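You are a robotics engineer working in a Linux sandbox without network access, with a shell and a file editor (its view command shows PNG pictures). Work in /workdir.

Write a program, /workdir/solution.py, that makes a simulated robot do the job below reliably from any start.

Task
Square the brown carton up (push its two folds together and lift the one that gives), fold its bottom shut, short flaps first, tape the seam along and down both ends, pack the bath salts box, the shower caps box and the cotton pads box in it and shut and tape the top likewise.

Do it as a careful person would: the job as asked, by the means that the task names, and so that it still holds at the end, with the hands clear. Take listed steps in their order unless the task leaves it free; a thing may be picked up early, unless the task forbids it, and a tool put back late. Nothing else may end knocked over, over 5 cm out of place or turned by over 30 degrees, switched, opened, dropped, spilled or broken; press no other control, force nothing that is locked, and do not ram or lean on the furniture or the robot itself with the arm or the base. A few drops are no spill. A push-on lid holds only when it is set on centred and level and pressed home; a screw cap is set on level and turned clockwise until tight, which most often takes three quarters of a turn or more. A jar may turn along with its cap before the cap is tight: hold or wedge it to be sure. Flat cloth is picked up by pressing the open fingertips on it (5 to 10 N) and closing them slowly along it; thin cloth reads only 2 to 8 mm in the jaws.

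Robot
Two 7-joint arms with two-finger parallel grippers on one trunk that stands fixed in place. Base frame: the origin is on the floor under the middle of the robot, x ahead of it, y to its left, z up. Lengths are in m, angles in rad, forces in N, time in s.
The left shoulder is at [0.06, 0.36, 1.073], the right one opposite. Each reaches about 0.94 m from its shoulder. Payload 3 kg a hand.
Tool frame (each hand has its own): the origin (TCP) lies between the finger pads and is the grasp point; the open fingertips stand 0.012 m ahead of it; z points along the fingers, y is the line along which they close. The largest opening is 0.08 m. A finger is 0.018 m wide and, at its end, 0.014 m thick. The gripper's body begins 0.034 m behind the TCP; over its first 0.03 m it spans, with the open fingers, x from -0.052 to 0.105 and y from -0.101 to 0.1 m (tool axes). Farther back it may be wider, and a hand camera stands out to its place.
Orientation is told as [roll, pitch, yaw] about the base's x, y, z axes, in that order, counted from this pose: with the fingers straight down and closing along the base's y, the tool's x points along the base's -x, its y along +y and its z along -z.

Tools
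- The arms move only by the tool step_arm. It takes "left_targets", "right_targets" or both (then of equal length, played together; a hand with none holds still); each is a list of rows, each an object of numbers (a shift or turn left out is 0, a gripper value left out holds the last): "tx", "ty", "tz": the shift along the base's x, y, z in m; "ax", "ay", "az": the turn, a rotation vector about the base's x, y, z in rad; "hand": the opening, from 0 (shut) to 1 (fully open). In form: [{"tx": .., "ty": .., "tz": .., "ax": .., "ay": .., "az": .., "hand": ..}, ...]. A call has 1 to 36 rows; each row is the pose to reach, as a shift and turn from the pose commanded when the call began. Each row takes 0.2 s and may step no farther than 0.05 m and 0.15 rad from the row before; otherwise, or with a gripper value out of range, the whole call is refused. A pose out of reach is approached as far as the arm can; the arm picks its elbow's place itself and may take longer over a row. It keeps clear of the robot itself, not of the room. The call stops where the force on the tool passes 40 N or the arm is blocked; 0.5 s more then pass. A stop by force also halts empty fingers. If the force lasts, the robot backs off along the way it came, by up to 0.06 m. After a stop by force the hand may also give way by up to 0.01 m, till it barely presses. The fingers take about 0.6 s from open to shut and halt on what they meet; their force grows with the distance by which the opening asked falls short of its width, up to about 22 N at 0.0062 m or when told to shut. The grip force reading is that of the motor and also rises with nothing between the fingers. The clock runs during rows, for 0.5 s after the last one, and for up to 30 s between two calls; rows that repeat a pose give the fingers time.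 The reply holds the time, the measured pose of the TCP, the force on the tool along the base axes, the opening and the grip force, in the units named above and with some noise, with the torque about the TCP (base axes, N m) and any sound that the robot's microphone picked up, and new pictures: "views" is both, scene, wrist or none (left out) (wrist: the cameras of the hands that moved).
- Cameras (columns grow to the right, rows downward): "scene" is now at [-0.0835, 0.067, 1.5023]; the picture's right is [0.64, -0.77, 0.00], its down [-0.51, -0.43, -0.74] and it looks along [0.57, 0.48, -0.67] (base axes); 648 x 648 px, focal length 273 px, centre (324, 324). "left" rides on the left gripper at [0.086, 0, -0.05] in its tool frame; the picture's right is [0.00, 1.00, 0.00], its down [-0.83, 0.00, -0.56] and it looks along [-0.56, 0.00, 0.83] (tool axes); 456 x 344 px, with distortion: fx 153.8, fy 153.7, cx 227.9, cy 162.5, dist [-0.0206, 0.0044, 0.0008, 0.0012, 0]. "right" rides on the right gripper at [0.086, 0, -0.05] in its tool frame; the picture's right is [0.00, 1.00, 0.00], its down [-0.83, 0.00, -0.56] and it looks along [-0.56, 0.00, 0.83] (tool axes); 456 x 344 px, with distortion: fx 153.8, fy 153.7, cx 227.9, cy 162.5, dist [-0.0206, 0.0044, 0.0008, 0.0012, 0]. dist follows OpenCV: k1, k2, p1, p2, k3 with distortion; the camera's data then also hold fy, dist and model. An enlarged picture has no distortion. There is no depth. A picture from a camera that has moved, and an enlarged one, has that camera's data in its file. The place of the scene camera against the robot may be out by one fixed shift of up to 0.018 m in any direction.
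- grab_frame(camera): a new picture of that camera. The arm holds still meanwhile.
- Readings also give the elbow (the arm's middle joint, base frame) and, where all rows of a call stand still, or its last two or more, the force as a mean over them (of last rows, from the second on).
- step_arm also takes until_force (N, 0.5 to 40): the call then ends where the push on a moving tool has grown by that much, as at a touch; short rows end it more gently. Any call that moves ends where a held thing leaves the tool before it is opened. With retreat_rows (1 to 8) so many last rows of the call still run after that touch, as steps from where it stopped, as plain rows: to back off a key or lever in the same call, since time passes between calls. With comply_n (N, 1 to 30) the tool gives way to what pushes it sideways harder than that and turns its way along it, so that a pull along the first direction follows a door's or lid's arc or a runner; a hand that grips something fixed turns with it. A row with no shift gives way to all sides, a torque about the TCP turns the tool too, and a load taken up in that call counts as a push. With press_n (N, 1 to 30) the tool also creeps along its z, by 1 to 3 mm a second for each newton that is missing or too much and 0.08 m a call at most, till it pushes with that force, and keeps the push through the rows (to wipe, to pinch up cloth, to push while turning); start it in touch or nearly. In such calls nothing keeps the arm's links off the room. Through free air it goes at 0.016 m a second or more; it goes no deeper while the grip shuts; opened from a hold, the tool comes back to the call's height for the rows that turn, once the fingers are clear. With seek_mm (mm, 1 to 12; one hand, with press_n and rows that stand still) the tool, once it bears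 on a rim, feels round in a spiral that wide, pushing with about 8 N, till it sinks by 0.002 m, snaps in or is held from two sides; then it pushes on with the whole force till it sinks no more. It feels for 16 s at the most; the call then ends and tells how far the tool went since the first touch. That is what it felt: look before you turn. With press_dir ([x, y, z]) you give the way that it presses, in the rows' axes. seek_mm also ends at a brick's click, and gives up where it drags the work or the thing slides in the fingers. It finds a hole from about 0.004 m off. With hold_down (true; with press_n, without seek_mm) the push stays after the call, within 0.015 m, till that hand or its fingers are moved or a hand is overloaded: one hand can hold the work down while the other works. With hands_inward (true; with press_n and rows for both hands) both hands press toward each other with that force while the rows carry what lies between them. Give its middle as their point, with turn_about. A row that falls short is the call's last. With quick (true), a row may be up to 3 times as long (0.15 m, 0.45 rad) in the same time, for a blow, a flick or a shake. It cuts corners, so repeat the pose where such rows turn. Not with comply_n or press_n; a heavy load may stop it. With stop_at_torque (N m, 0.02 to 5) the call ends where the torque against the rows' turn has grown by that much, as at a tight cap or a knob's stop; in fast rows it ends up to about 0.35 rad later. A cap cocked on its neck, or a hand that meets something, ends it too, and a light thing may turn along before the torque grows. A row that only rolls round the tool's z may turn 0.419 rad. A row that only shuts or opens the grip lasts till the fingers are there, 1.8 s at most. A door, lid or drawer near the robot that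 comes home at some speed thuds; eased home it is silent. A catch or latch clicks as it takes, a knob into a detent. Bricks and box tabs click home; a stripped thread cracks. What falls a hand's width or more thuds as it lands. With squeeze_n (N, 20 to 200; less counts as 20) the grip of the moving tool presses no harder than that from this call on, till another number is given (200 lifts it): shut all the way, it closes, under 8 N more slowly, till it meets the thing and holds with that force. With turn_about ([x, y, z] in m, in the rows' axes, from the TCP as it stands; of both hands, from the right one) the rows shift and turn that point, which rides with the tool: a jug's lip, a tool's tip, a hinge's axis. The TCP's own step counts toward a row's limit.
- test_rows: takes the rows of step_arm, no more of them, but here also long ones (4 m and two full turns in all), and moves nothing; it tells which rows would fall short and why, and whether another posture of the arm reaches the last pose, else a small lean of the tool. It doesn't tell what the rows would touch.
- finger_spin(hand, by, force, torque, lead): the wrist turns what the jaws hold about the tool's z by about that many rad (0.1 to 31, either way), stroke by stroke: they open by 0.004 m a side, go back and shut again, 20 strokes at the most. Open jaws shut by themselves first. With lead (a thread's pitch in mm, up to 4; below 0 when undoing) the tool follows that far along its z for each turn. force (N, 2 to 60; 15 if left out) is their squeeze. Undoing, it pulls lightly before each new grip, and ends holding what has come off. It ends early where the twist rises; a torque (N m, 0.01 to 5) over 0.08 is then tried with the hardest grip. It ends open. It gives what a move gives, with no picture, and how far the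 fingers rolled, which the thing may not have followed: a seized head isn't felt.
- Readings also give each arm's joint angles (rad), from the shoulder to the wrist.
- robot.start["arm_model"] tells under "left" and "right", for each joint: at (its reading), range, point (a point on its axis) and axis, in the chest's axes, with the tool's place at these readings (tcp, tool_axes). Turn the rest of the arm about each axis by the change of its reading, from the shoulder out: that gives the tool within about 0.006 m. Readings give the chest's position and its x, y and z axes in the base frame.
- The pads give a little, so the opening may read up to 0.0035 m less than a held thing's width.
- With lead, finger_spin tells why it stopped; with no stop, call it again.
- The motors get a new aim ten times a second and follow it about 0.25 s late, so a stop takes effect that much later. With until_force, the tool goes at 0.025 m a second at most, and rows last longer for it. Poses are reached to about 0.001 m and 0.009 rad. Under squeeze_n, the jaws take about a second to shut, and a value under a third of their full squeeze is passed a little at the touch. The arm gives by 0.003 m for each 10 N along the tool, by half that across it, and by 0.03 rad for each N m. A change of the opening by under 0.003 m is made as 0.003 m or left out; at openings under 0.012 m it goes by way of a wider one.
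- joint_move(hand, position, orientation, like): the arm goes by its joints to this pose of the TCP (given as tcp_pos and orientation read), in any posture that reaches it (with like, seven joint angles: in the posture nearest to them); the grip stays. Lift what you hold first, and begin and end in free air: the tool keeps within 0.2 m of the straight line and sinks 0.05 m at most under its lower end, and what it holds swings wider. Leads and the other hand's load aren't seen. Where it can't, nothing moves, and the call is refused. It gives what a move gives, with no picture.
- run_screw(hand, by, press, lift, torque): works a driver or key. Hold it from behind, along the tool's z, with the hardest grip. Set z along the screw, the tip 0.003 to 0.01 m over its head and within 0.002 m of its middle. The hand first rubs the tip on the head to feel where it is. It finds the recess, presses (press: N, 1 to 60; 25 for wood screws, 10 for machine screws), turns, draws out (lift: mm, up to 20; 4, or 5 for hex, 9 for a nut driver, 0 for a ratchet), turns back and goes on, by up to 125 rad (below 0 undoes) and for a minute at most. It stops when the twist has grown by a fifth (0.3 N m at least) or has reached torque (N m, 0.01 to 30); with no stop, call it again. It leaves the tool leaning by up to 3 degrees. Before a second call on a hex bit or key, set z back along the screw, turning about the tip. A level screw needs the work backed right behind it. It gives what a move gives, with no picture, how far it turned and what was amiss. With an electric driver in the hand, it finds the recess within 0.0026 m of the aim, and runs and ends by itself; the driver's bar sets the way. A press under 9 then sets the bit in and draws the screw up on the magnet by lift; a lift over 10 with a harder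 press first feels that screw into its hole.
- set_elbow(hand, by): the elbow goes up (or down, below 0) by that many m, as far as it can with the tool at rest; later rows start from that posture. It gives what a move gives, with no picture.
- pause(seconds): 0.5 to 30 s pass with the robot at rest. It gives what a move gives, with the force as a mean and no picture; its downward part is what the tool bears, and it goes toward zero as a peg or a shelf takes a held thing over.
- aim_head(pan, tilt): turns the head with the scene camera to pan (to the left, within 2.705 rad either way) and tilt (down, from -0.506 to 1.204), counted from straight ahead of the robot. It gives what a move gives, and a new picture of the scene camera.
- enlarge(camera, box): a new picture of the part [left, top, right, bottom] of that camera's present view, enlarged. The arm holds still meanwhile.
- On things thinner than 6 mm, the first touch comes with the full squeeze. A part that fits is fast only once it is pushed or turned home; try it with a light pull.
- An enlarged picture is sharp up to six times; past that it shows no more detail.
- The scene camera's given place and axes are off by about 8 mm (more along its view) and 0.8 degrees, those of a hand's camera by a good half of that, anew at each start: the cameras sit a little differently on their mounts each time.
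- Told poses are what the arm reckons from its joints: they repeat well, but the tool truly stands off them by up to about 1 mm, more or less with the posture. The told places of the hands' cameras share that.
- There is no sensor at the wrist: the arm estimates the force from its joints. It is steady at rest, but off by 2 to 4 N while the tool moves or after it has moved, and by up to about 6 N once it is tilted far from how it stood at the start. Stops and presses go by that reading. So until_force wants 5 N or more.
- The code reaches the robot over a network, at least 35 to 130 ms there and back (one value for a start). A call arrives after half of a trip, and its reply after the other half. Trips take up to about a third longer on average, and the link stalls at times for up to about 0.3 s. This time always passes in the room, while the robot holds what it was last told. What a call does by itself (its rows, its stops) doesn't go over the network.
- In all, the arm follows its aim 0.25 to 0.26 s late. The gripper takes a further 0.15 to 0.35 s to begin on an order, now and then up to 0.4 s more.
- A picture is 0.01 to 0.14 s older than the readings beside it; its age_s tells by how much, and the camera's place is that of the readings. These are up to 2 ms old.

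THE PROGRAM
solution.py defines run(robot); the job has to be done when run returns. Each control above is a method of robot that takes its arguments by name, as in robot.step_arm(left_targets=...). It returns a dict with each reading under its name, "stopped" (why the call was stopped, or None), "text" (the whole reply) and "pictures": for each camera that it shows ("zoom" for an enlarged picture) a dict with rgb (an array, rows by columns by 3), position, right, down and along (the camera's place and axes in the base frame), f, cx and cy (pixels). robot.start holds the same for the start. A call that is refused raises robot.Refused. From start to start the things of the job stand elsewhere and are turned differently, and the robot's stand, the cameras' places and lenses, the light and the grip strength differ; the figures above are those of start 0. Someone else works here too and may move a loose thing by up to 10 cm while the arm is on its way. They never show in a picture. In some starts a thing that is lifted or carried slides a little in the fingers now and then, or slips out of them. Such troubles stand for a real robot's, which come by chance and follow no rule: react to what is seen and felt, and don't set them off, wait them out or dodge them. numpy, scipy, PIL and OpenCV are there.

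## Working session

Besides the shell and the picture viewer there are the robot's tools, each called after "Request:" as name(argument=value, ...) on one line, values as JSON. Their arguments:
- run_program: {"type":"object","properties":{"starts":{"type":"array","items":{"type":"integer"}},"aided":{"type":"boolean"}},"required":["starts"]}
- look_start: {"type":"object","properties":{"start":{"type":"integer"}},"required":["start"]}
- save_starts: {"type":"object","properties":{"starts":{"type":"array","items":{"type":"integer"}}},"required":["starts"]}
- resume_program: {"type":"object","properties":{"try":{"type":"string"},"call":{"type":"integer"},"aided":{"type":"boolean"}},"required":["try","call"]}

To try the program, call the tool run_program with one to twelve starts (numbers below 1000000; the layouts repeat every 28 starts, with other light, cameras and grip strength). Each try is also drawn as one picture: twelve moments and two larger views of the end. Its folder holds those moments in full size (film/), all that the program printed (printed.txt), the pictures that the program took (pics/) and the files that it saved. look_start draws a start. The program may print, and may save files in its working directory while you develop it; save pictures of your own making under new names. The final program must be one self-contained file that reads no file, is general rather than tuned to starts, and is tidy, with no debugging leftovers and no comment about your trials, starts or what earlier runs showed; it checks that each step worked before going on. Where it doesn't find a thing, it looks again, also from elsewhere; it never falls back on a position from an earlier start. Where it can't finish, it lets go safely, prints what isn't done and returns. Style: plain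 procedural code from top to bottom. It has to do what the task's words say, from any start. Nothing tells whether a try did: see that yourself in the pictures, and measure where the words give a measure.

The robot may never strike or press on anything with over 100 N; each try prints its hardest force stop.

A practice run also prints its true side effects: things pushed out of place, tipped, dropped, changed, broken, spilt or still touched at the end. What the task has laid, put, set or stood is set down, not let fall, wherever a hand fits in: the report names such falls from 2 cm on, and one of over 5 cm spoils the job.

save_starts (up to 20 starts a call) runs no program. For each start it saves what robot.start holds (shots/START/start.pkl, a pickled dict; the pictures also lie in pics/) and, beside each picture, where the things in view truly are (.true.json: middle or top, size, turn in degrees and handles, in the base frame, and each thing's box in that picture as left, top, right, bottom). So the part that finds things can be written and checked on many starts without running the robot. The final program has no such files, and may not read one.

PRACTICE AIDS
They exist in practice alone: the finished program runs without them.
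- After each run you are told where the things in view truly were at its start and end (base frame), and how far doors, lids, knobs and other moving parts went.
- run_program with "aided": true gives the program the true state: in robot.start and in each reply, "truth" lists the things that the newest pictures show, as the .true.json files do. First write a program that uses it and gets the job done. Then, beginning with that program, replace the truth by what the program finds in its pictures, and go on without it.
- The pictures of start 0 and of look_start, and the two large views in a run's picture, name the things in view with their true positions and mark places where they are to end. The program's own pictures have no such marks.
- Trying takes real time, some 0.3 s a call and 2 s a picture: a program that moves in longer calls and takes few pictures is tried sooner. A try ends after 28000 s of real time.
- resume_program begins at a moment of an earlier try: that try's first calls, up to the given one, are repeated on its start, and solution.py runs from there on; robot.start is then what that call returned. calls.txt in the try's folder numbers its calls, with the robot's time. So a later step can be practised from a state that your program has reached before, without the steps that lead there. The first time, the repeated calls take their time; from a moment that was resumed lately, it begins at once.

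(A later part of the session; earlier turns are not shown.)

```bash
cd /workdir && wc -l src/*.py && cat mk.sh && cat src/a_base.py
```

```text
  261 src/a_base.py
  276 src/b_vision.py
  249 src/c_front.py
  210 src/d_carton.py
  254 src/e_tape.py
   84 src/f_pack.py
   54 src/z_run.py
 1388 total
#!/bin/bash
# mk.sh final | mk.sh LAST [FIRST trydir]
cd /workdir; cat src/*.py > solution.py
[ "$1" = final ] && exit
python3 - "$@" <<'P'
import sys,pickle
a=sys.argv[1:]; st=''
if len(a)>1:
    b=open(f'runs/{a[2]}/state{a[1]}.pkl','rb').read(); st=__import__('zlib').compress(b).hex(); print('resume',a[2],'call',pickle.loads(b)['n'])
open('solution.py','a').write(open('dev.py').read()+f'FIRST,LAST={a[1] if st else 0},{a[0]}\nSTATE="{st}"\n')
P
"""Set up a flat carton, tape its bottom, pack three boxes into it, then shut and tape its top.

Lengths are in metres, angles in degrees, poses are 4 x 4 matrices in the base frame.
Things are found by fitting their known shapes to their colours in the scene camera,
which is first calibrated on the two hands. The table's height is found by touch.
"""
import itertools
import re
from contextlib import suppress
from types import SimpleNamespace

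import cv2
import numpy as np
from scipy.optimize import least_squares, minimize
from scipy.spatial.transform import Rotation

X, Y, Z = np.eye(3)
CUBE = np.array(list(itertools.product((-0.5, 0.5), repeat=3)))

# The robot.
SIDE = {"left": 1, "right": -1}
DOWN = np.diag([-1.0, 1.0, -1.0, 1.0])      # fingers down, hand camera toward the robot
TIP = 0.012                                 # fingertips ahead of the TCP
FINGER = 0.009                              # half a finger's width
JAWS = 0.08                                 # largest opening
REACH = 0.775                               # from a shoulder, with the fingers down
FAR_REACH = 0.9                             # with the fingers leaning outward
CREEP = 0.002                               # a row's step at which a hand meets things softly
MARK = (0.0922, 0.0, -0.0659)               # middle of the hand camera's black housing
MARK_SIZE, MARK_TILT = 0.024, -34.2

# The carton. Its frame lies on the table, with x along the long walls.
LONG, SHORT, FLAP, CARD = 0.21, 0.14, 0.071, 0.004
BLANK = np.array([LONG + SHORT, 0.238, 0.013])     # folded flat
RIM = {"bottom": 0.167, "top": 0.098}       # height of the long flaps' hinges with that end up

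# The boxes.
BOXES = {
    "bath salts box": (0.085, 0.05, 0.05),
    "shower caps box": (0.09, 0.052, 0.032),
    "cotton pads box": (0.08, 0.054, 0.054),
}

# The tape gun. Its frame lies in its middle, with x toward the nose and z up as it lies.
GUN_HEIGHT = 0.0295
ROLL, ROLL_RADIUS = np.array([0.037, 0.009, 0.0]), 0.054
ROLLER, ROLLER_RADIUS = np.array([0.141, -0.05, 0.0]), 0.0125
HANDLE, HANDLE_SIZE = np.array([-0.0887, -0.016, 0.002]), (0.1274, 0.018, 0.029)
GUN_GRASP = np.array([[-1, 0, 0, -0.026], [0, 1, 0, -0.016], [0, 0, -1, -0.004], [0, 0, 0, 1]])
GUN_TAIL = np.array([[-1, 0, 0, -0.13], [0, 1, 0, -0.016], [0, 0, -1, 0.002], [0, 0, 0, 1]])
TAPE = 0.048

# Tints as (log red/green, log blue/green), counted from the table's own.
TINTS = {
    "table": (0.0, 0.0),
    "white": (0.14, 0.16),
    "carton": (0.35, -0.16),
    "bath salts box": (0.27, 0.58),
    "shower caps box": (-0.6, 0.16),
    "cotton pads box": (0.48, 0.26),
    "tape gun": (1.15, 0.04),
    "tape": (0.59, -0.65),
}

job = SimpleNamespace()                     # the robot, and what has been measured so far


class Trouble(Exception):
    """A step did not work."""


class Slipped(Trouble):
    """A thing has left the hand that held it."""


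# ---------------------------------------------------------------- geometry

def sin(angle):
    return np.sin(np.radians(angle))


def cos(angle):
    return np.cos(np.radians(angle))


def wrap(angle, period=360):
    return (angle + period / 2) % period - period / 2


def rigid(point, rotation):
    pose = np.eye(4)
    pose[:3, :3], pose[:3, 3] = rotation, point
    return pose


def shift(x=0.0, y=0.0, z=0.0):
    return rigid((x, y, z), np.eye(3))


def turn(axis, angle):
    return rigid((0, 0, 0), Rotation.from_rotvec(np.multiply(axis, angle), degrees=True).as_matrix())


def level(x, y, z, yaw):
    return shift(x, y, z) @ turn(Z, yaw)


def inverse(pose):
    return np.linalg.inv(pose)


def apply(pose, points):
    return np.asarray(points, float) @ pose[:3, :3].T + pose[:3, 3]


def heading(pose):
    return np.degrees(np.arctan2(pose[1, 0], pose[0, 0]))


def change(start, end):
    """The shift and the rotation vector (rad) that lead from one pose to another."""
    return end[:3, 3] - start[:3, 3], Rotation.from_matrix(end[:3, :3] @ start[:3, :3].T).as_rotvec()


def close_to(pose, goal, distance):
    return np.all(np.linalg.norm(change(pose, goal), axis=1) < (distance, 0.2))


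def between(start, end, part):
    way, swing = change(start, end)
    return rigid(start[:3, 3] + way * part, Rotation.from_rotvec(swing * part).as_matrix() @ start[:3, :3])


def raised(pose, height):
    return shift(z=height) @ pose


def tips(x, y, z, yaw=0.0, lean=0.0):
    """The tool's pose with its fingertips at a point; a positive lean lowers the hand camera."""
    return level(x, y, z, yaw) @ turn(Y, -lean) @ DOWN @ shift(z=-TIP)


def from_shoulder(hand, points):
    return np.asarray(points)[..., :2] - (0.06, 0.36 * SIDE[hand])


def stretch(hand, points):
    return np.linalg.norm(from_shoulder(hand, points), axis=-1)


def away(hand, point):
    """The level direction from a shoulder to a point."""
    return np.append(from_shoulder(hand, point), 0) / stretch(hand, point)


# ---------------------------------------------------------------- motion

def call(control, **arguments):
    try:
        reply = getattr(job.robot, control)(**arguments)
    except job.robot.Refused as refusal:
        raise Trouble(f"{control} was refused: {refusal}") from refusal
    if "left_tcp_pos" in reply:
        job.reading = reply
    job.heard += " ".join(line for line in reply["text"].splitlines() if line.startswith("heard"))
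    return reply


def measured(hand):
    rotation = Rotation.from_euler("xyz", job.reading[hand + "_orientation"]).as_matrix()
    return rigid(job.reading[hand + "_tcp_pos"], rotation) @ DOWN


def force(hand):
    return np.array(job.reading[hand + "_force"])


def opening(hand):
    return job.reading[hand + "_opening"]


def move(left=None, right=None, jaws=None, step=0.04, swing=0.13, spare=2, **options):
    """Lead one hand or both through poses, in step. Tells whether a touch ended the move.

    step (m) and swing (rad) are the most that one row may cover. After a jolt on meeting or
    on leaving something hard, a move goes on `spare` times.
    """
    ways = {hand: [job.aim[hand], *np.reshape(way, (-1, 4, 4))]
            for hand, way in zip(SIDE, (left, right)) if way is not None}
    poses = []
    for leg in range(max(len(way) for way in ways.values()) - 1):
        legs = {hand: (way + way[-1:] * (leg + 1))[leg:leg + 2] for hand, way in ways.items()}
        sizes = np.linalg.norm([change(*ends) for ends in legs.values()], axis=2) / (step, swing)
        count = max(1, int(np.ceil(sizes.max() - 1e-6)))
        poses += [{hand: between(*ends, (i + 1) / count) for hand, ends in legs.items()} for i in range(count)]
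    for first in range(0, len(poses), 36):
        part = poses[first:first + 36]
        targets = {hand + "_targets": [row(job.aim[hand], pose[hand], jaws) for pose in part] for hand in ways}
        reply = call("step_arm", **targets, **options)
        job.aim.update(part[-1])
        if reply["stopped"] or "out of reach" in reply["text"]:
            take_bearings(ways)
            why = reply["stopped"] or "a pose is out of reach"
            jolt = re.search(r"row (\d+).*passed its limit", why)
            if "as much as was asked" in why or (jolt and "until_force" in options):
                return True
            meeting = step <= 0.012
            if jolt and spare and (meeting or jolt[1] == "1"):
                rest = {hand: [pose[hand] for pose in poses[first + int(jolt[1]) - 1:]] for hand in ways}
                return move(**rest, jaws=jaws, step=CREEP if meeting else step, swing=swing, spare=spare - 1, **options)
            raise (Slipped if "left the tool" in why else Trouble)(why)
    return False


def row(start, end, jaws):
    values = dict(zip(("tx", "ty", "tz", "ax", "ay", "az"), np.concatenate(change(start, end)).tolist()))
    return values if jaws is None else {**values, "hand": float(jaws)}


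def move_both(pairs, **options):
    """Lead both hands through (left, right) pairs of poses."""
    return move(*zip(*pairs), **options)


def move_one(hand, way, **options):
    return move(**{hand: way}, **options)


def set_jaws(hand, jaws, **options):
    move_one(hand, job.aim[hand], jaws=jaws, step=0.01, **options)


def take_bearings(hands):
    """Count further moves from the measured poses; the hands must be at rest and touch nothing."""
    job.aim.update({hand: measured(hand) for hand in hands})


def lift_elbow(hand):
    """Bring an elbow back up if it has sunk to one side."""
    wrist, elbow = from_shoulder(hand, [apply(job.aim[hand], -0.2 * Z), job.reading[hand + "_elbow"]])
    if abs(np.linalg.det([wrist, elbow])) > 0.07 * np.linalg.norm(wrist):
        call("set_elbow", hand=hand, by=0.2)


def withdraw(rests):
    """Take hands up and then to poses of rest, with their elbows up and out of the scene camera's view."""
    move(**{hand: [raised(job.aim[hand], max(0.0, job.table + 0.27 - job.aim[hand][2, 3])), rest, rest, rest]
            for hand, rest in rests.items()})
    for hand in rests:
        lift_elbow(hand)
    take_bearings(rests)


def stand_aside(hands=tuple(SIDE)):
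    withdraw({hand: job.spot @ tips(-0.13, 0.38 * SIDE[hand], 0.34) for hand in hands})


def clear_view():
    withdraw({hand: tips(0.43, 0.5 * side, 1.15) for hand, side in SIDE.items()})
```

```bash
cd /workdir && cat src/b_vision.py
```

```text
# ---------------------------------------------------------------- vision

def corrected(picture, error):
    """The picture with its camera shifted by error[:3] and turned by error[3:] (rad)."""
    rotation = Rotation.from_rotvec(error[3:])
    axes = {axis: rotation.apply(picture[axis]) for axis in ("right", "down", "along")}
    return {**picture, **axes, "position": picture["position"] + error[:3]}


def project(picture, points):
    rays = np.asarray(points) - picture["position"]
    flat = np.stack([rays @ picture["right"], rays @ picture["down"]], -1) / (rays @ picture["along"])[..., None]
    return flat * picture["f"] + (picture["cx"], picture["cy"])


def look_round():
    job.overview = corrected(call("grab_frame", camera="scene")["pictures"]["scene"], job.camera_error)
    return job.overview


def look_at(point, radius):
    """An enlarged picture of what lies within a radius of a point."""
    scene = job.overview
    depth = (point - scene["position"]) @ scene["along"]
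    half = max(54.0, radius * scene["f"] / depth)
    middle = np.clip(project(scene, point), half, len(scene["rgb"]) - half)
    box = np.concatenate([middle - half, middle + half]).tolist()
    return corrected(call("enlarge", camera="scene", box=box)["pictures"]["zoom"], job.camera_error)


def sample(picture, values, points):
    """What a map of the picture's size holds where a grid of points appears."""
    pixels = (project(picture, points) - 0.5).astype(np.float32)
    return cv2.remap(values, pixels, None, cv2.INTER_LINEAR)


def tint(picture):
    logs = np.log(cv2.GaussianBlur(picture["rgb"].astype(np.float32), (0, 0), 1.0) + 3)
    return logs[..., ::2] - logs[..., 1:2]


def evidence(picture, *names, others=0.0):
    """A map that is 1 on the named things' colours, -1 on the table's and `others` elsewhere."""
    distances = np.linalg.norm((tint(picture) - job.table_tint)[:, :, None] - list(TINTS.values()), axis=3)
    named = np.isin(list(TINTS), names)[distances.argmin(2)]
    return np.float32(np.where(named, 1, np.where(distances[..., 0] < 0.1, -1, others)))


def silhouette(picture, parts):
    """The mask of a shape, which is a list of convex parts given by their corners."""
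    mask = np.zeros(picture["rgb"].shape[:2], np.uint8)
    for part in parts:
        corners = np.round((project(picture, part) - 0.5) * 16).astype(np.int32)
        cv2.fillConvexPoly(mask, cv2.convexHull(corners), 1, shift=4)
    return mask


def fit(picture, signs, shape, guess, spread):
    """The values near a guess for which shape(*values) covers the most evidence, and its mean there."""
    def misfit(steps):
        mask = silhouette(picture, shape(*(guess + steps * spread)))
        return 2 * steps @ steps - cv2.mean(signs, mask)[0] * cv2.countNonZero(mask)

    steps = np.zeros(len(guess))
    for size in (1.0, -1.0, 0.5, -0.2):
        simplex = np.vstack([steps, steps + size * np.eye(len(steps))])
        options = {"initial_simplex": simplex, "xatol": 0.02, "fatol": 5, "maxfev": 60 * len(steps)}
        steps = minimize(misfit, steps, method="Nelder-Mead", options=options).x
    values = guess + steps * spread
    return values, cv2.mean(signs, silhouette(picture, shape(*values)))[0]


def table_grid():
    xs, ys = np.meshgrid(np.arange(0.25, 1.15, 0.005), np.arange(-1.0, 1.0, 0.005), indexing="ij")
    return np.dstack([xs, ys, np.full_like(xs, job.table)])


def map_table():
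    """Find the table's tint, and for each point of the grid how far it lies inside the table's edge."""
    picture = look_round()
    tints = sample(picture, tint(picture), table_grid())
    middle = tints[40:130, 60:340].reshape(-1, 2)
    green = -middle.sum(1)
    low, high = np.percentile(green, (70, 90))
    job.table_tint = np.median(middle[(green >= low) & (green <= high)], axis=0)
    top = np.uint8(np.linalg.norm(cv2.blur(tints, (3, 3)) - job.table_tint, axis=2) < 0.08)
    top = cv2.morphologyEx(top, cv2.MORPH_OPEN, np.ones((7, 7), np.uint8))
    outlines = cv2.findContours(top, cv2.RETR_EXTERNAL, cv2.CHAIN_APPROX_SIMPLE)[0]
    outlines = [outline for outline in outlines if cv2.contourArea(outline) > 2000]
    if not outlines:
        raise Trouble("the table is not to be seen")
    top = cv2.fillConvexPoly(np.zeros_like(top), cv2.convexHull(np.vstack(outlines)), 1)
    top[4:] &= top[:-4].copy()              # the board's front face looks like more of the top
    paper = np.uint8(sample(picture, evidence(picture, "white"), table_grid()) > 0.5)
    paper = cv2.morphologyEx(paper * top, cv2.MORPH_OPEN, np.ones((3, 3), np.uint8))
    paper = cv2.morphologyEx(paper, cv2.MORPH_CLOSE, np.ones((5, 5), np.uint8))
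    job.top = top.copy()
    for outline in cv2.findContours(paper, cv2.RETR_EXTERNAL, cv2.CHAIN_APPROX_SIMPLE)[0]:
        if cv2.contourArea(outline) > 1000: # the leaflet
            cv2.drawContours(top, [cv2.convexHull(outline)], 0, 0, 11)
            cv2.fillConvexPoly(top, cv2.convexHull(outline), 0)
    job.inside = cv2.distanceTransform(top, cv2.DIST_L2, 5) * 0.005


def spot_colour(name, size):
    """Roughly where on the table the largest patch of a thing's colour lies, as (x, y)."""
    picture = look_round()
    grid = table_grid() + Z * size[2] / 2
    patch = sample(picture, np.maximum(evidence(picture, name), 0), grid) * job.top
    patch = cv2.GaussianBlur(patch, (0, 0), size[1] / 3 / 0.005)
    return grid[np.unravel_index(patch.argmax(), patch.shape)][:2]


def fit_lying(picture, signs, parts, near, yaws):
    """The best pose on the table of a rigid shape anywhere in a picture, and how well it fits."""
    def shape(x, y, yaw):
        return [apply(level(x, y, job.table, yaw), part) for part in parts]

    def small(image):
        return cv2.resize(np.float32(image), None, fx=0.25, fy=0.25, interpolation=cv2.INTER_AREA)

    origin = np.array([*near, job.table])
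    pixels_per_metre = (project(picture, origin + 0.01 * np.array([X, Y])) - project(picture, origin)).T / 0.01
    field, trials = np.pad(small(signs), 60), []
    for yaw in yaws:
        scores = cv2.matchTemplate(field, small(silhouette(picture, shape(*near, yaw))), cv2.TM_CCORR)
        _, score, _, corner = cv2.minMaxLoc(scores)
        trials.append((score, *(near + np.linalg.solve(pixels_per_metre, 4 * (np.array(corner) - 60))), yaw))
    (x, y, yaw), quality = fit(picture, signs, shape, np.array(max(trials)[1:]), (0.008, 0.008, 8))
    return level(x, y, job.table, yaw), quality


def find(name, parts, size, near=None, period=180, least=0.35):
    """Look for a thing lying on the table: near where it was seen, then everywhere, then with the arms aside.

    Gives its pose and the picture.
    """
    for attempt in range(3):
        if attempt == 2:
            clear_view()
        middle = near[:2, 3] if near is not None and attempt == 0 else spot_colour(name, size)
        picture = look_at(np.array([*middle, job.table]), 0.1 + size[0] / 2)
        pose, quality = fit_lying(picture, evidence(picture, name), parts, middle, range(0, period, 10))
        if quality > least:
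            return pose, picture
    raise Trouble(f"the {name} is not to be seen")


def block(size):
    return (CUBE + Z / 2) * size


def disc(middle, radius):
    angles = np.arange(0, 360, 15)
    return middle + radius * (np.outer(cos(angles), X) + np.outer(sin(angles), Y))


def find_box(name, near=None):
    return find(name, [block(BOXES[name])], BOXES[name], near)[0]


def find_gun(near=None):
    """The lying tape gun, told by its red handle and hub. Upside down, its side plate hides most of the hub."""
    handle, hub = HANDLE + CUBE * HANDLE_SIZE, disc(ROLL + 0.0247 * Z, 0.037)
    ways = [(shift(z=GUN_HEIGHT), hub, 0.7),
            (shift(z=GUN_HEIGHT) @ turn(X, 180) @ turn(Y, 4), hub[hub[:, 1] > 0.027] * (1, 1, -1), 0.5)]
    for lie, hub_seen, least in ways[::1 if near is None or near[2, 2] > 0 else -1]:
        with suppress(Trouble):
            parts = [apply(lie, handle), apply(lie, hub_seen)]
            return find("tape gun", parts, (0.2, 0.12, 0.08), near, 360, least)[0] @ lie
    raise Trouble("the tape gun is not to be seen")


def find_held_gun():
    """How the upright tape gun sits in the right hand, told by its handle: it can slide and pivot between the pads."""
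    def sitting(along, deeper, pivot):
        return shift(along, 0, deeper) @ turn(Y, pivot) @ inverse(GUN_GRASP)

    def shape(*slide):
        free_end = HANDLE - 0.0137 * X + CUBE * (0.1, 0.014, 0.032)
        core = HANDLE + 0.03 * X + CUBE * (HANDLE_SIZE[0], 0.012, 0.012)
        return [apply(measured("right") @ sitting(*slide), part) for part in (free_end, core)]

    picture = look_at(measured("right")[:3, 3], 0.17)
    signs = cv2.morphologyEx(evidence(picture, "tape gun", others=-1), cv2.MORPH_CLOSE, np.ones((15, 1), np.uint8))
    slide, quality = fit(picture, signs, shape, np.zeros(3), (0.006, 0.006, 4))
    if quality < 0.45:
        raise Trouble("the tape gun does not sit in the hand")
    job.held = sitting(*slide)


def find_blank(near=None):
    """The middle of the flat carton, with x toward the fold that gives: the wide upper panel's side."""
    def shape(x, y, yaw):
        wide, narrow = block((LONG, BLANK[1], CARD)), block((SHORT, BLANK[1] - 2 * CARD, CARD))
        panels = [wide - X * SHORT / 2, narrow + (LONG / 2, 0, CARD / 2),
                  wide + (SHORT / 2, 0, BLANK[2] - CARD), narrow + (-LONG / 2, 0, BLANK[2] / 2)]
        return [apply(level(x, y, job.table, yaw), panel) for panel in panels]

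    def slot_contrast(pose):
        along = np.concatenate([np.linspace(-0.11, -0.055, 20), np.linspace(0.055, 0.11, 20)])
        strip = [[(x + (SHORT - LONG) / 2, y, BLANK[2]) for y in along] for x in np.linspace(-0.01, 0.01, 21)]
        return np.ptp(sample(picture, np.float32(picture["rgb"][..., 0]), apply(pose, strip)).mean(1))

    rough, picture = find("carton", [block(BLANK)], BLANK, near, least=0.85)
    rough = max((rough, rough @ turn(Z, 180)), key=slot_contrast)
    guess = np.array([*rough[:2, 3], heading(rough)])
    (x, y, yaw), _ = fit(picture, evidence(picture, "carton", others=-0.5), shape, guess, (0.004, 0.004, 2))
    return level(x, y, job.table, yaw)


def find_tube(near, angle):
    """The carton as it lies on a long wall: the middle of that wall, and how far it has opened."""
    def shape(x, y, yaw, opened):
        rise = SHORT * np.array([cos(opened), 0, sin(opened)]) + 2 * CARD * Z
        floor = block((LONG + CARD, BLANK[1], 0))
        return [apply(level(x, y, job.table, yaw), np.vstack([floor, floor + rise]))]

    return fit_carton(shape, near, [angle], [10])


def find_carton(near, end, short=0, long=0):
    """The standing carton: its pose and how far its two short and two long upper flaps lean inward."""
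    def shape(x, y, yaw, skew, *flaps):
        pose = level(x, y, job.table, yaw) @ rigid((0, 0, 0), np.column_stack([X, Y + X * sin(skew), Z]))
        parts = [block((LONG, SHORT + 2 * CARD, RIM[end])),
                 block((LONG + 2 * CARD, SHORT, RIM[end] - 2 * CARD)) + CARD * Z]
        for wall, angle in zip((0, 180, 90, -90), flaps):
            out, width, height = (SHORT, LONG, RIM[end]) if wall % 180 else (LONG, SHORT, RIM[end] - CARD)
            hinge = turn(Z, wall) @ shift((out + CARD) / 2, 0, height)
            parts.append(apply(hinge @ turn(Y, -angle), block((CARD, width - CARD, FLAP))))
        return [apply(pose, part) for part in parts]

    pose, angles = fit_carton(shape, near, [0, short, short, long, long], [4, 20, 20, 15, 15])
    return pose, angles[1:3], angles[3:]


def note_backdrop(blank):
    """Remember what looks like card but isn't the carton, such as the drawings on the leaflet."""
    picture = job.overview
    brown = np.uint8(evidence(picture, "carton", "tape") > 0)
    brown[silhouette(picture, [apply(blank, block(BLANK + 0.03))]) > 0] = 0
    job.backdrop = np.float32(cv2.dilate(brown, np.ones((3, 3), np.uint8)))


def rays(picture):
    """For each pixel, a point that it sees."""
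    rows, columns = np.indices(picture["rgb"].shape[:2])[..., None] + 0.5
    across = (columns - picture["cx"]) * picture["right"] + (rows - picture["cy"]) * picture["down"]
    return picture["position"] + picture["along"] + across / picture["f"]


def fit_carton(shape, near, angles, spreads):
    for attempt in range(2):
        if attempt:
            clear_view()
        picture = look_at(near[:3, 3] + 0.1 * Z, 0.25)
        guess = np.array([*near[:2, 3], heading(near), *angles])
        signs = evidence(picture, "carton", "tape", others=-0.5)
        signs *= 1 - sample(job.overview, job.backdrop, rays(picture))
        values, quality = fit(picture, signs, shape, guess, [0.015, 0.015, 6, *spreads])
        if quality > 0.55:
            return level(*values[:2], job.table, values[2]), values[3:]
    raise Trouble("the carton does not stand as it should")


def seam_is_taped(end):
    """Whether tape shows all along the seam and on the near wall: it is less blue than the card beside it."""
    picture = look_at(apply(job.carton, RIM[end] * Z), 0.17)
    stations = [(x, RIM[end] + CARD / 2) for x in np.linspace(-0.09, 0.09, 9)]
    stations += [(-LONG / 2 - CARD, RIM[end] - depth) for depth in (0.018, 0.033)]
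    points = [[(x, y, z) for y in (-0.05, -0.01, 0.01, 0.05)] for x, z in stations]
    blue = sample(picture, tint(picture), apply(job.carton, points))[..., 1]
    return min(blue @ (0.5, -0.5, -0.5, 0.5)) > 0.15
```

```bash
cd /workdir && cat src/c_front.py src/f_pack.py src/z_run.py
```

```text
# ---------------------------------------------------------------- getting ready

def find_mark(picture, hand_pose, window):
    """Where a hand camera's black housing shows, within a window of where it should."""
    corners = apply(hand_pose @ shift(*MARK) @ turn(Y, MARK_TILT), CUBE * MARK_SIZE)
    mask = silhouette(picture, [corners])
    left, top, width, height = cv2.boundingRect(mask)
    pattern = np.float32(np.pad(mask[top:top + height, left:left + width], 8))
    pattern = cv2.GaussianBlur(pattern, (0, 0), 2.5) - pattern
    shade = np.pad(np.log(np.float32(picture["rgb"].max(2)) + 8), window + 8, mode="edge")
    shade = shade[top:top + height + 2 * window + 16, left:left + width + 2 * window + 16]
    corner = cv2.minMaxLoc(cv2.matchTemplate(shade, pattern, cv2.TM_CCORR))[3]
    return project(picture, apply(hand_pose, MARK)) + corner - window


def calibrate_camera():
    """Show the scene camera both hands in several places and work out how it truly sits."""
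    job.overview = call("aim_head", pan=0.0, tilt=0.8)["pictures"]["scene"]
    views = []
    for x, y, z, roll in ((0.48, 0.22, 1.12, 0), (0.62, 0.25, 0.98, 45), (0.5, 0.22, 0.88, 30),
                          (0.68, 0.22, 0.87, 0), (0.68, 0.42, 0.87, 0), (0.48, 0.42, 0.87, 0)):
        pair = [shift(x, y * side, z) @ turn(X, -roll * side) @ turn(Z, 60 * side) @ DOWN for side in (1, -1)]
        move_both([pair] * 3, jaws=1)
        for hand in SIDE:
            views.append((look_at(apply(measured(hand), MARK), 0.0), measured(hand)))

    def misses(error):
        return (np.array([project(corrected(view, error), apply(pose, MARK)) for view, pose in views]) - marks).ravel()

    error = np.zeros(6)
    for window in (120, 30, 10):
        marks = [find_mark(corrected(view, error), pose, window) for view, pose in views]
        error = least_squares(misses, error, loss="soft_l1", x_scale=0.001).x
    if np.median(np.abs(misses(error))) > 2:
        raise Trouble("the scene camera does not show the hands clearly")
    job.camera_error = error


def nearer_hand(point):
    return min(SIDE, key=lambda hand: stretch(hand, point))


def feel_table():
    """Touch the middle of the flat carton to learn the table's height."""
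    clear_view()
    map_table()
    blank = find_blank()
    for _ in range(3):
        point = blank[:3, 3]
        hand = nearer_hand(point)
        above = tips(*point)
        move_one(hand, [raised(above, 0.2), raised(above, 0.045)], jaws=0.3)
        if not move_one(hand, raised(above, -0.03), step=CREEP, until_force=6):
            raise Trouble("the table is not to be felt")
        job.table = measured(hand)[2, 3] - TIP - BLANK[2]
        clear_view()
        blank = find_blank(blank)
        if np.linalg.norm(blank[:2, 3] - point[:2]) < 0.06:
            map_table()
            note_backdrop(blank)
            return
    raise Trouble("the carton does not lie still")


def parking_place(spot, taken, gap, wish=(-0.14, 0.4)):
    """The place for a box, clear of the work at a spot and of taken places, that is nearest to a wish; or None."""
    grid = table_grid()
    ahead, left, _ = np.moveaxis(apply(inverse(spot), grid), 2, 0)
    free = (left > 0.3) & (left < 0.6) & (job.inside > 0.04) & (stretch("left", grid) < REACH) & (grid[..., 0] > 0.45)
    for point in taken:
        free &= np.linalg.norm(grid - point, axis=2) > gap
    awkward = np.abs(ahead - wish[0]) + 0.5 * np.abs(left - wish[1])
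    return grid[free][awkward[free].argmin()] if free.any() else None


def clearance(gun, spot):
    """How far the tape gun lies outside the room where the arms pass low when they work at a spot."""
    outline = np.vstack([HANDLE + CUBE * HANDLE_SIZE, disc(ROLL, ROLL_RADIUS)])
    return (np.abs(apply(inverse(spot) @ gun, outline)[:, :2]) - (0.11, 0.34)).max(1).min()


def choose_spot():
    """Pick the work spot: as straight ahead as the table, the tape gun and room for the boxes allow."""
    def nearest_spot(bearing, room):
        distance = 0.63
        for offset in (0, LONG / 2, -LONG / 2):
            ahead, left, _ = apply(turn(Z, -bearing), table_grid()[job.inside > room - abs(offset) / 3]).T
            distance = max(distance, ahead[np.abs(left - offset) < 0.005].min(initial=1.0))
        return turn(Z, bearing) @ shift(distance, 0, job.table)

    def usable(spot):
        if max(stretch("left", apply(spot, 0.041 * X)), stretch("right", spot[:3, 3])) > REACH + 0.015:
            return False
        places = []
        while len(places) < len(BOXES) and (place := parking_place(spot, places, 0.115)) is not None:
            places.append(place)
        return len(places) == len(BOXES)

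    def awkward(spot):
        return clearance(job.gun, spot) < 0.01, abs(heading(spot)) + 400 * np.linalg.norm(spot[:2, 3])

    job.gun = find_gun()
    for room in (0.09, 0.08, 0.07):
        if spots := list(filter(usable, (nearest_spot(bearing, room) for bearing in range(-17, 18)))):
            job.spot = min(spots, key=awkward)
            return
    raise Trouble("there is no room on the table where both hands reach")


def drag(hand, on, way):
    """Lower a hand to a pose where it presses lightly on a thing, slide that along a way and lift off."""
    move_one(hand, raised(on, 0.04), jaws=0.2)
    if not move_one(hand, raised(on, 0.008), step=0.008, until_force=8):
        move_one(hand, on, step=0.001)
        move_one(hand, shift(*way[:2]) @ on, step=0.012)
    move_one(hand, raised(job.aim[hand], 0.04), step=0.015)


def drag_clear(hand, top, goal):
    """Slide a thing that has come to lie by the carton to a point, the hand's flat back to the carton."""
    point = apply(inverse(job.carton), top)
    ahead, left = np.clip(point[:2], (-LONG / 2, -SHORT / 2), (LONG / 2, SHORT / 2)) - point[:2]
    yaw = min(165, abs(np.degrees(np.arctan2(left, ahead))))
    lean = 25 * sin(yaw)
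    on = raised(job.carton @ tips(*point, -yaw * SIDE[hand], lean), FINGER * sin(lean) - 0.003)
    move_one(hand, raised(on, 0.2))
    drag(hand, on, goal - top)
    stand_aside([hand])


def slide_box(name, way):
    """Slide a box that the left hand cannot grasp along a way."""
    top = job.boxes[name][:3, 3] + Z * BOXES[name][2]
    start = top - 0.008 * way / np.linalg.norm(way)
    hand = nearer_hand(start)
    out = away(hand, start)
    start -= out * max(0.0, stretch(hand, start) - FAR_REACH)
    lean = np.interp(stretch(hand, [start, start + way]).max(), (0.76, FAR_REACH), (0, 45))
    yaw = np.degrees(np.arctan2(out[1], out[0])) - 170 * SIDE[hand]     # the hand camera away from the table
    on = raised(tips(*start, yaw, -lean), FINGER * sin(lean) - 0.003)
    halfway = tips(*(start - out * max(0.0, stretch(hand, start) - 0.7))[:2], job.table + 0.22, yaw / 2)
    move_one(hand, halfway)
    drag(hand, on, way)
    move_one(hand, halfway)
    stand_aside([hand])


def others(name):
    return [box[:3, 3] for other, box in job.boxes.items() if other != name]


def hemmed_in(name):
    """Whether another box stands where the fingers have to go down."""
    def outline(pose, size):
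        return cv2.minAreaRect(np.float32(1000 * apply(pose, block(size))[:, :2]))

    fingers = outline(job.boxes[name], (0.024, BOXES[name][1] + 0.05, 0))
    return any(cv2.rotatedRectangleIntersection(fingers, outline(box, BOXES[other]))[0]
               for other, box in job.boxes.items() if other != name)


def pick_box(name, depth, offset=0.0):
    """One go at a box with the left hand, the fingertips `depth` down its sides and `offset` from its middle.

    Tells whether the box is in the hand. If not, it has moved or has been slid to a better place.
    """
    _, width, height = BOXES[name]
    box, wide = job.boxes[name], (width + 0.018) / JAWS
    beyond = stretch("left", box[:3, 3]) - REACH
    if beyond > 0.01:
        slide_box(name, -(beyond + 0.02) * away("left", box[:3, 3]))
        return False
    grasp = level(*box[:3, 3], wrap(heading(box) + 30, 180) - 30) @ tips(-offset, 0, height - depth)
    move(raised(grasp, 0.11), jaws=wide)
    moved = inverse(box) @ find_box(name, box)
    if np.linalg.norm(moved[:3, 3]) > 0.007 or abs(wrap(heading(moved), 180)) > 8:
        return False
    move([raised(grasp, 0.11), raised(grasp, 0.05)], step=0.03)
    if move(grasp, step=0.005, until_force=8):
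        stand_aside(["left"])
        job.boxes[name] = box = find_box(name, box)
        if hemmed_in(name):
            slide_box(name, -0.06 * np.sign(box[:2, 0] @ from_shoulder("left", box[:3, 3])) * box[:3, 0])
        return False
    set_jaws("left", 0, squeeze_n=20)
    if abs(opening("left") - width) > 0.006:
        set_jaws("left", wide)
        return False
    move(raised(grasp, 0.02), step=0.01)
    return True


def park_box(name, place):
    depth = 0.018
    with suppress(Slipped):
        if pick_box(name, depth):
            down = level(*place, heading(job.spot)) @ tips(0, 0, BOXES[name][2] - depth)
            move([raised(job.aim["left"], 0.05), raised(down, 0.07), raised(down, 0.016)], step=0.03)
            move(down, step=0.004, until_force=8)
            set_jaws("left", (BOXES[name][1] + 0.018) / JAWS)
    stand_aside(["left"])


def make_room():
    """Move the boxes that lie in the way, close together or out of reach to the left of the spot."""
    def astray(name):
        box = job.boxes[name]
        return (apply(inverse(job.spot) @ box, block(BOXES[name]))[:, 1].min() < 0.262
                or stretch("left", box[:3, 3]) > REACH + 0.01
                or np.linalg.norm(others(name) - box[:3, 3], axis=1).min() < 0.09 or hemmed_in(name))

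    job.boxes = dict.fromkeys(BOXES)
    for _ in range(16):
        job.boxes = {name: find_box(name, box) for name, box in job.boxes.items()}
        if not any(map(astray, BOXES)):
            return
        name = min(filter(astray, BOXES), key=lambda one: (hemmed_in(one), stretch("left", job.boxes[one][:3, 3])))
        places = [parking_place(job.spot, others(name), gap) for gap in (0.11, 0.1)]
        if places[-1] is None:
            break
        park_box(name, places[places[0] is None])
        job.boxes[name] = None
    raise Trouble("the boxes are still in the way")


def centre_blank():
    """Press on the flat carton and slide it to the spot, the fold that gives to the right."""
    goal = job.spot @ level(0, -SHORT / 2 - 0.015, 0, -90)
    blank = find_blank()
    for _ in range(8):
        yaw = wrap(heading(goal) - heading(blank))
        if np.linalg.norm(goal[:3, 3] - blank[:3, 3]) < 0.01 and abs(yaw) < 3:
            job.carton = blank @ shift(-SHORT / 2)
            return
        yaw = np.clip(yaw, -45, 45)
        start = level(*blank[:3, 3], heading(job.spot) - yaw / 2)
        presses = {hand: tips(0, 0.1 * side, BLANK[2] - 0.006 - 0.001 * side, -90 * side) for hand, side in SIDE.items()}
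        if any(stretch(hand, (start @ press)[:3, 3]) > REACH for hand, press in presses.items()):
            yaw, presses = 0, {nearer_hand(blank[:3, 3]): tips(0, 0, BLANK[2] - 0.005)}
        slid = level(*goal[:3, 3], heading(start))
        way = [slid @ turn(Z, yaw * part) for part in np.linspace(0, 1, 6)]
        for poses, step in (([raised(start, 0.15), raised(start, 0.02)], 0.04), ([start], 0.005), (way, 0.015),
                            ([raised(way[-1], 0.03)], 0.01)):
            move(**{hand: [pose @ press for pose in poses] for hand, press in presses.items()}, jaws=0.5, step=step)
        stand_aside()
        blank = find_blank(goal)
    raise Trouble("the flat carton does not slide to the work spot")


# ---------------------------------------------------------------- packing

def turn_over():
    """Take the carton by its long walls, roll it end over end and set it down on its bottom."""
    half, droop = SHORT / 2 - 0.003, 12
    start, aloft, end = raised(job.carton, 0.102), raised(lengthwise(), 0.16), raised(lengthwise(), 0.066)
    move_both([clamp(raised(start, 0.12), 0.16, -180, -droop), clamp(raised(start, 0.03), 0.095, -180, -droop)], jaws=1)
    move_both([clamp(start, 0.09, -180, -droop), clamp(start, half, -180, -droop)], step=0.006)
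    move_both([clamp(aloft, half, roll, droop * cos(roll)) for roll in range(-180, 1, 15)], step=0.015)
    move_both([clamp(raised(end, 0.03), half, 0, droop)], step=0.015)
    move_both([clamp(end, half, 0, droop)], step=0.004, until_force=8)
    move_both([clamp(raised(end, 0.005), 0.09, 0, droop), clamp(raised(end, 0.14), 0.14, 0, droop)], step=0.02)
    stand_aside()
    job.carton = find_carton(lengthwise(), "top")[0]


def spread_long_flaps():
    """Bend the top's long flaps outward, where the hand can press them down as it reaches in."""
    def hands(out, z):
        return [job.carton @ tips(0, side * out, RIM["top"] + z, -90 * side, 25) for side in (1, -1)]

    move_both([hands(0.09, 0.13), hands(0.06, 0.1)], jaws=1)
    move_both([hands(0.046, 0.075), hands(0.046, 0.055)], step=0.02)
    move_both([hands(0.072 + 0.055 * sin(angle) - 0.01 * cos(angle), 0.055 * cos(angle) + 0.006 * sin(angle))
               for angle in range(0, 91, 10)], step=0.012)
    call("pause", seconds=1)
    move_both([hands(0.13, 0.1)], step=0.02)
    stand_aside()


def put_in(name, yaw, depth, height):
    """Set a box into the far (yaw 0) or near (yaw -180) end, the fingertips going down to a height."""
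    for _ in range(8):
        job.carton = find_carton(job.carton, "top", long=-45)[0]
        job.boxes[name] = box = find_box(name, job.boxes[name])
        ahead, left, _ = apply(inverse(job.carton), box[:3, 3])
        if left < 0.24 and (place := parking_place(job.carton, others(name), 0.09, (ahead, left))) is not None:
            drag_clear("left", box[:3, 3] + BOXES[name][2] * Z, place)
            job.boxes[name] = None
            continue
        beside = job.carton @ tips(0, 0.2, 0.22, yaw / 2)
        inside = job.carton @ turn(Z, yaw) @ tips(0.041, 0, height)
        with suppress(Slipped):
            if pick_box(name, depth, 0.01):
                move([raised(job.aim["left"], 0.06), beside, raised(inside, 0.22 - height)], step=0.03)
                move(raised(inside, 0.05), step=0.015)
                move(inside, step=0.006)
        if np.all(np.abs((inverse(job.carton) @ measured("left"))[:2, 3]) < (0.06, 0.035)):
            set_jaws("left", (BOXES[name][1] + 0.012) / JAWS)
            move(raised(inside, 0.15), step=0.02)
            move(beside)
            del job.boxes[name]
        stand_aside(["left"])
        if name not in job.boxes:
            return
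    raise Trouble(f"the {name} cannot be put in")


def raise_long_flaps():
    """Bend the top's spread long flaps back up."""
    def hands(angle):
        return [at_long_flap("top", hand, angle, np.clip(8 - angle, 15, 70), 0.047) for hand in SIDE]

    for _ in range(4):
        job.carton, _, long = find_carton(job.carton, "top", long=-45)
        if min(long) > -15:
            return
        lowest = max(-90, min(long) - 17)
        ready = [outward(hand, pose, 0.06, 0.04) for hand, pose in zip(SIDE, hands(lowest))]
        move_both([[raised(pose, 0.04) for pose in ready], ready, hands(lowest)], jaws=1)
        move_both([hands(angle) for angle in np.linspace(lowest, 14, 7)], step=0.012)
        move_both([hands(-35)], step=0.02)
        stand_aside()
    raise Trouble("the long flaps do not stand up again")


def pack():
    spread_long_flaps()
    put_in("bath salts box", 0, 0.011, 0.056)
    put_in("shower caps box", 0, 0.016, 0.076)
    put_in("cotton pads box", -180, 0.014, 0.056)
    raise_long_flaps()


STEPS = [
    ("calibrate the scene camera", calibrate_camera),
    ("feel the table", feel_table),
    ("choose a work spot", choose_spot),
    ("move the boxes aside", make_room),
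    ("bring the tape gun within reach", fetch_gun),
    ("slide the flat carton to the spot", centre_blank),
    ("square the carton up", square_up),
    ("stand it bottom up", stand_up),
    ("fold the bottom shut", shut, "bottom"),
    ("tape the bottom", tape, "bottom"),
    ("turn the carton over", turn_over),
    ("pack the three boxes", pack),
    ("fold the top shut", shut, "top"),
    ("tape the top", tape, "top"),
    ("leave the tape gun where it was", return_gun),
]


def begin(robot):
    vars(job).clear()
    job.robot, job.reading, job.heard = robot, robot.start, ""
    job.aim = {hand: measured(hand) for hand in SIDE}
    job.camera_error = np.zeros(6)
    job.table = 0.74                        # a common table height, good until it has been felt
    job.gun_home = None


def let_go():
    """Lower what the hands still carry until it stands, open them and take them clear."""
    take_bearings(SIDE)
    clamping = all(abs(job.aim[hand][2, 2]) < 0.3 for hand in SIDE)
    gripping = [hand for hand in SIDE if job.reading[hand + "_finger_force"] > 10 and opening(hand) > 0.015]
    if loaded := list(SIDE) if clamping else gripping:
        height = min(job.aim[hand][2, 3] for hand in loaded) - job.table - (0.06 if clamping else 0.025)
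        with suppress(Trouble):
            move(**{hand: raised(job.aim[hand], -height) for hand in loaded}, step=0.005, until_force=8)
    with suppress(Trouble):
        move_both([[job.aim[hand] for hand in SIDE]], jaws=1)
        move_both([[job.aim[hand] @ shift(z=-0.05) for hand in SIDE]], step=0.02)
    with suppress(Trouble):
        clear_view()


def run(robot):
    begin(robot)
    for number, (_, step, *arguments) in enumerate(STEPS):
        try:
            step(*arguments)
        except Trouble as trouble:
            let_go()
            print(f"Given up: {trouble}. Not done: {'; '.join(rest[0] for rest in STEPS[number:])}.")
            return
    print("The carton is packed, and taped at the bottom and the top.")
```

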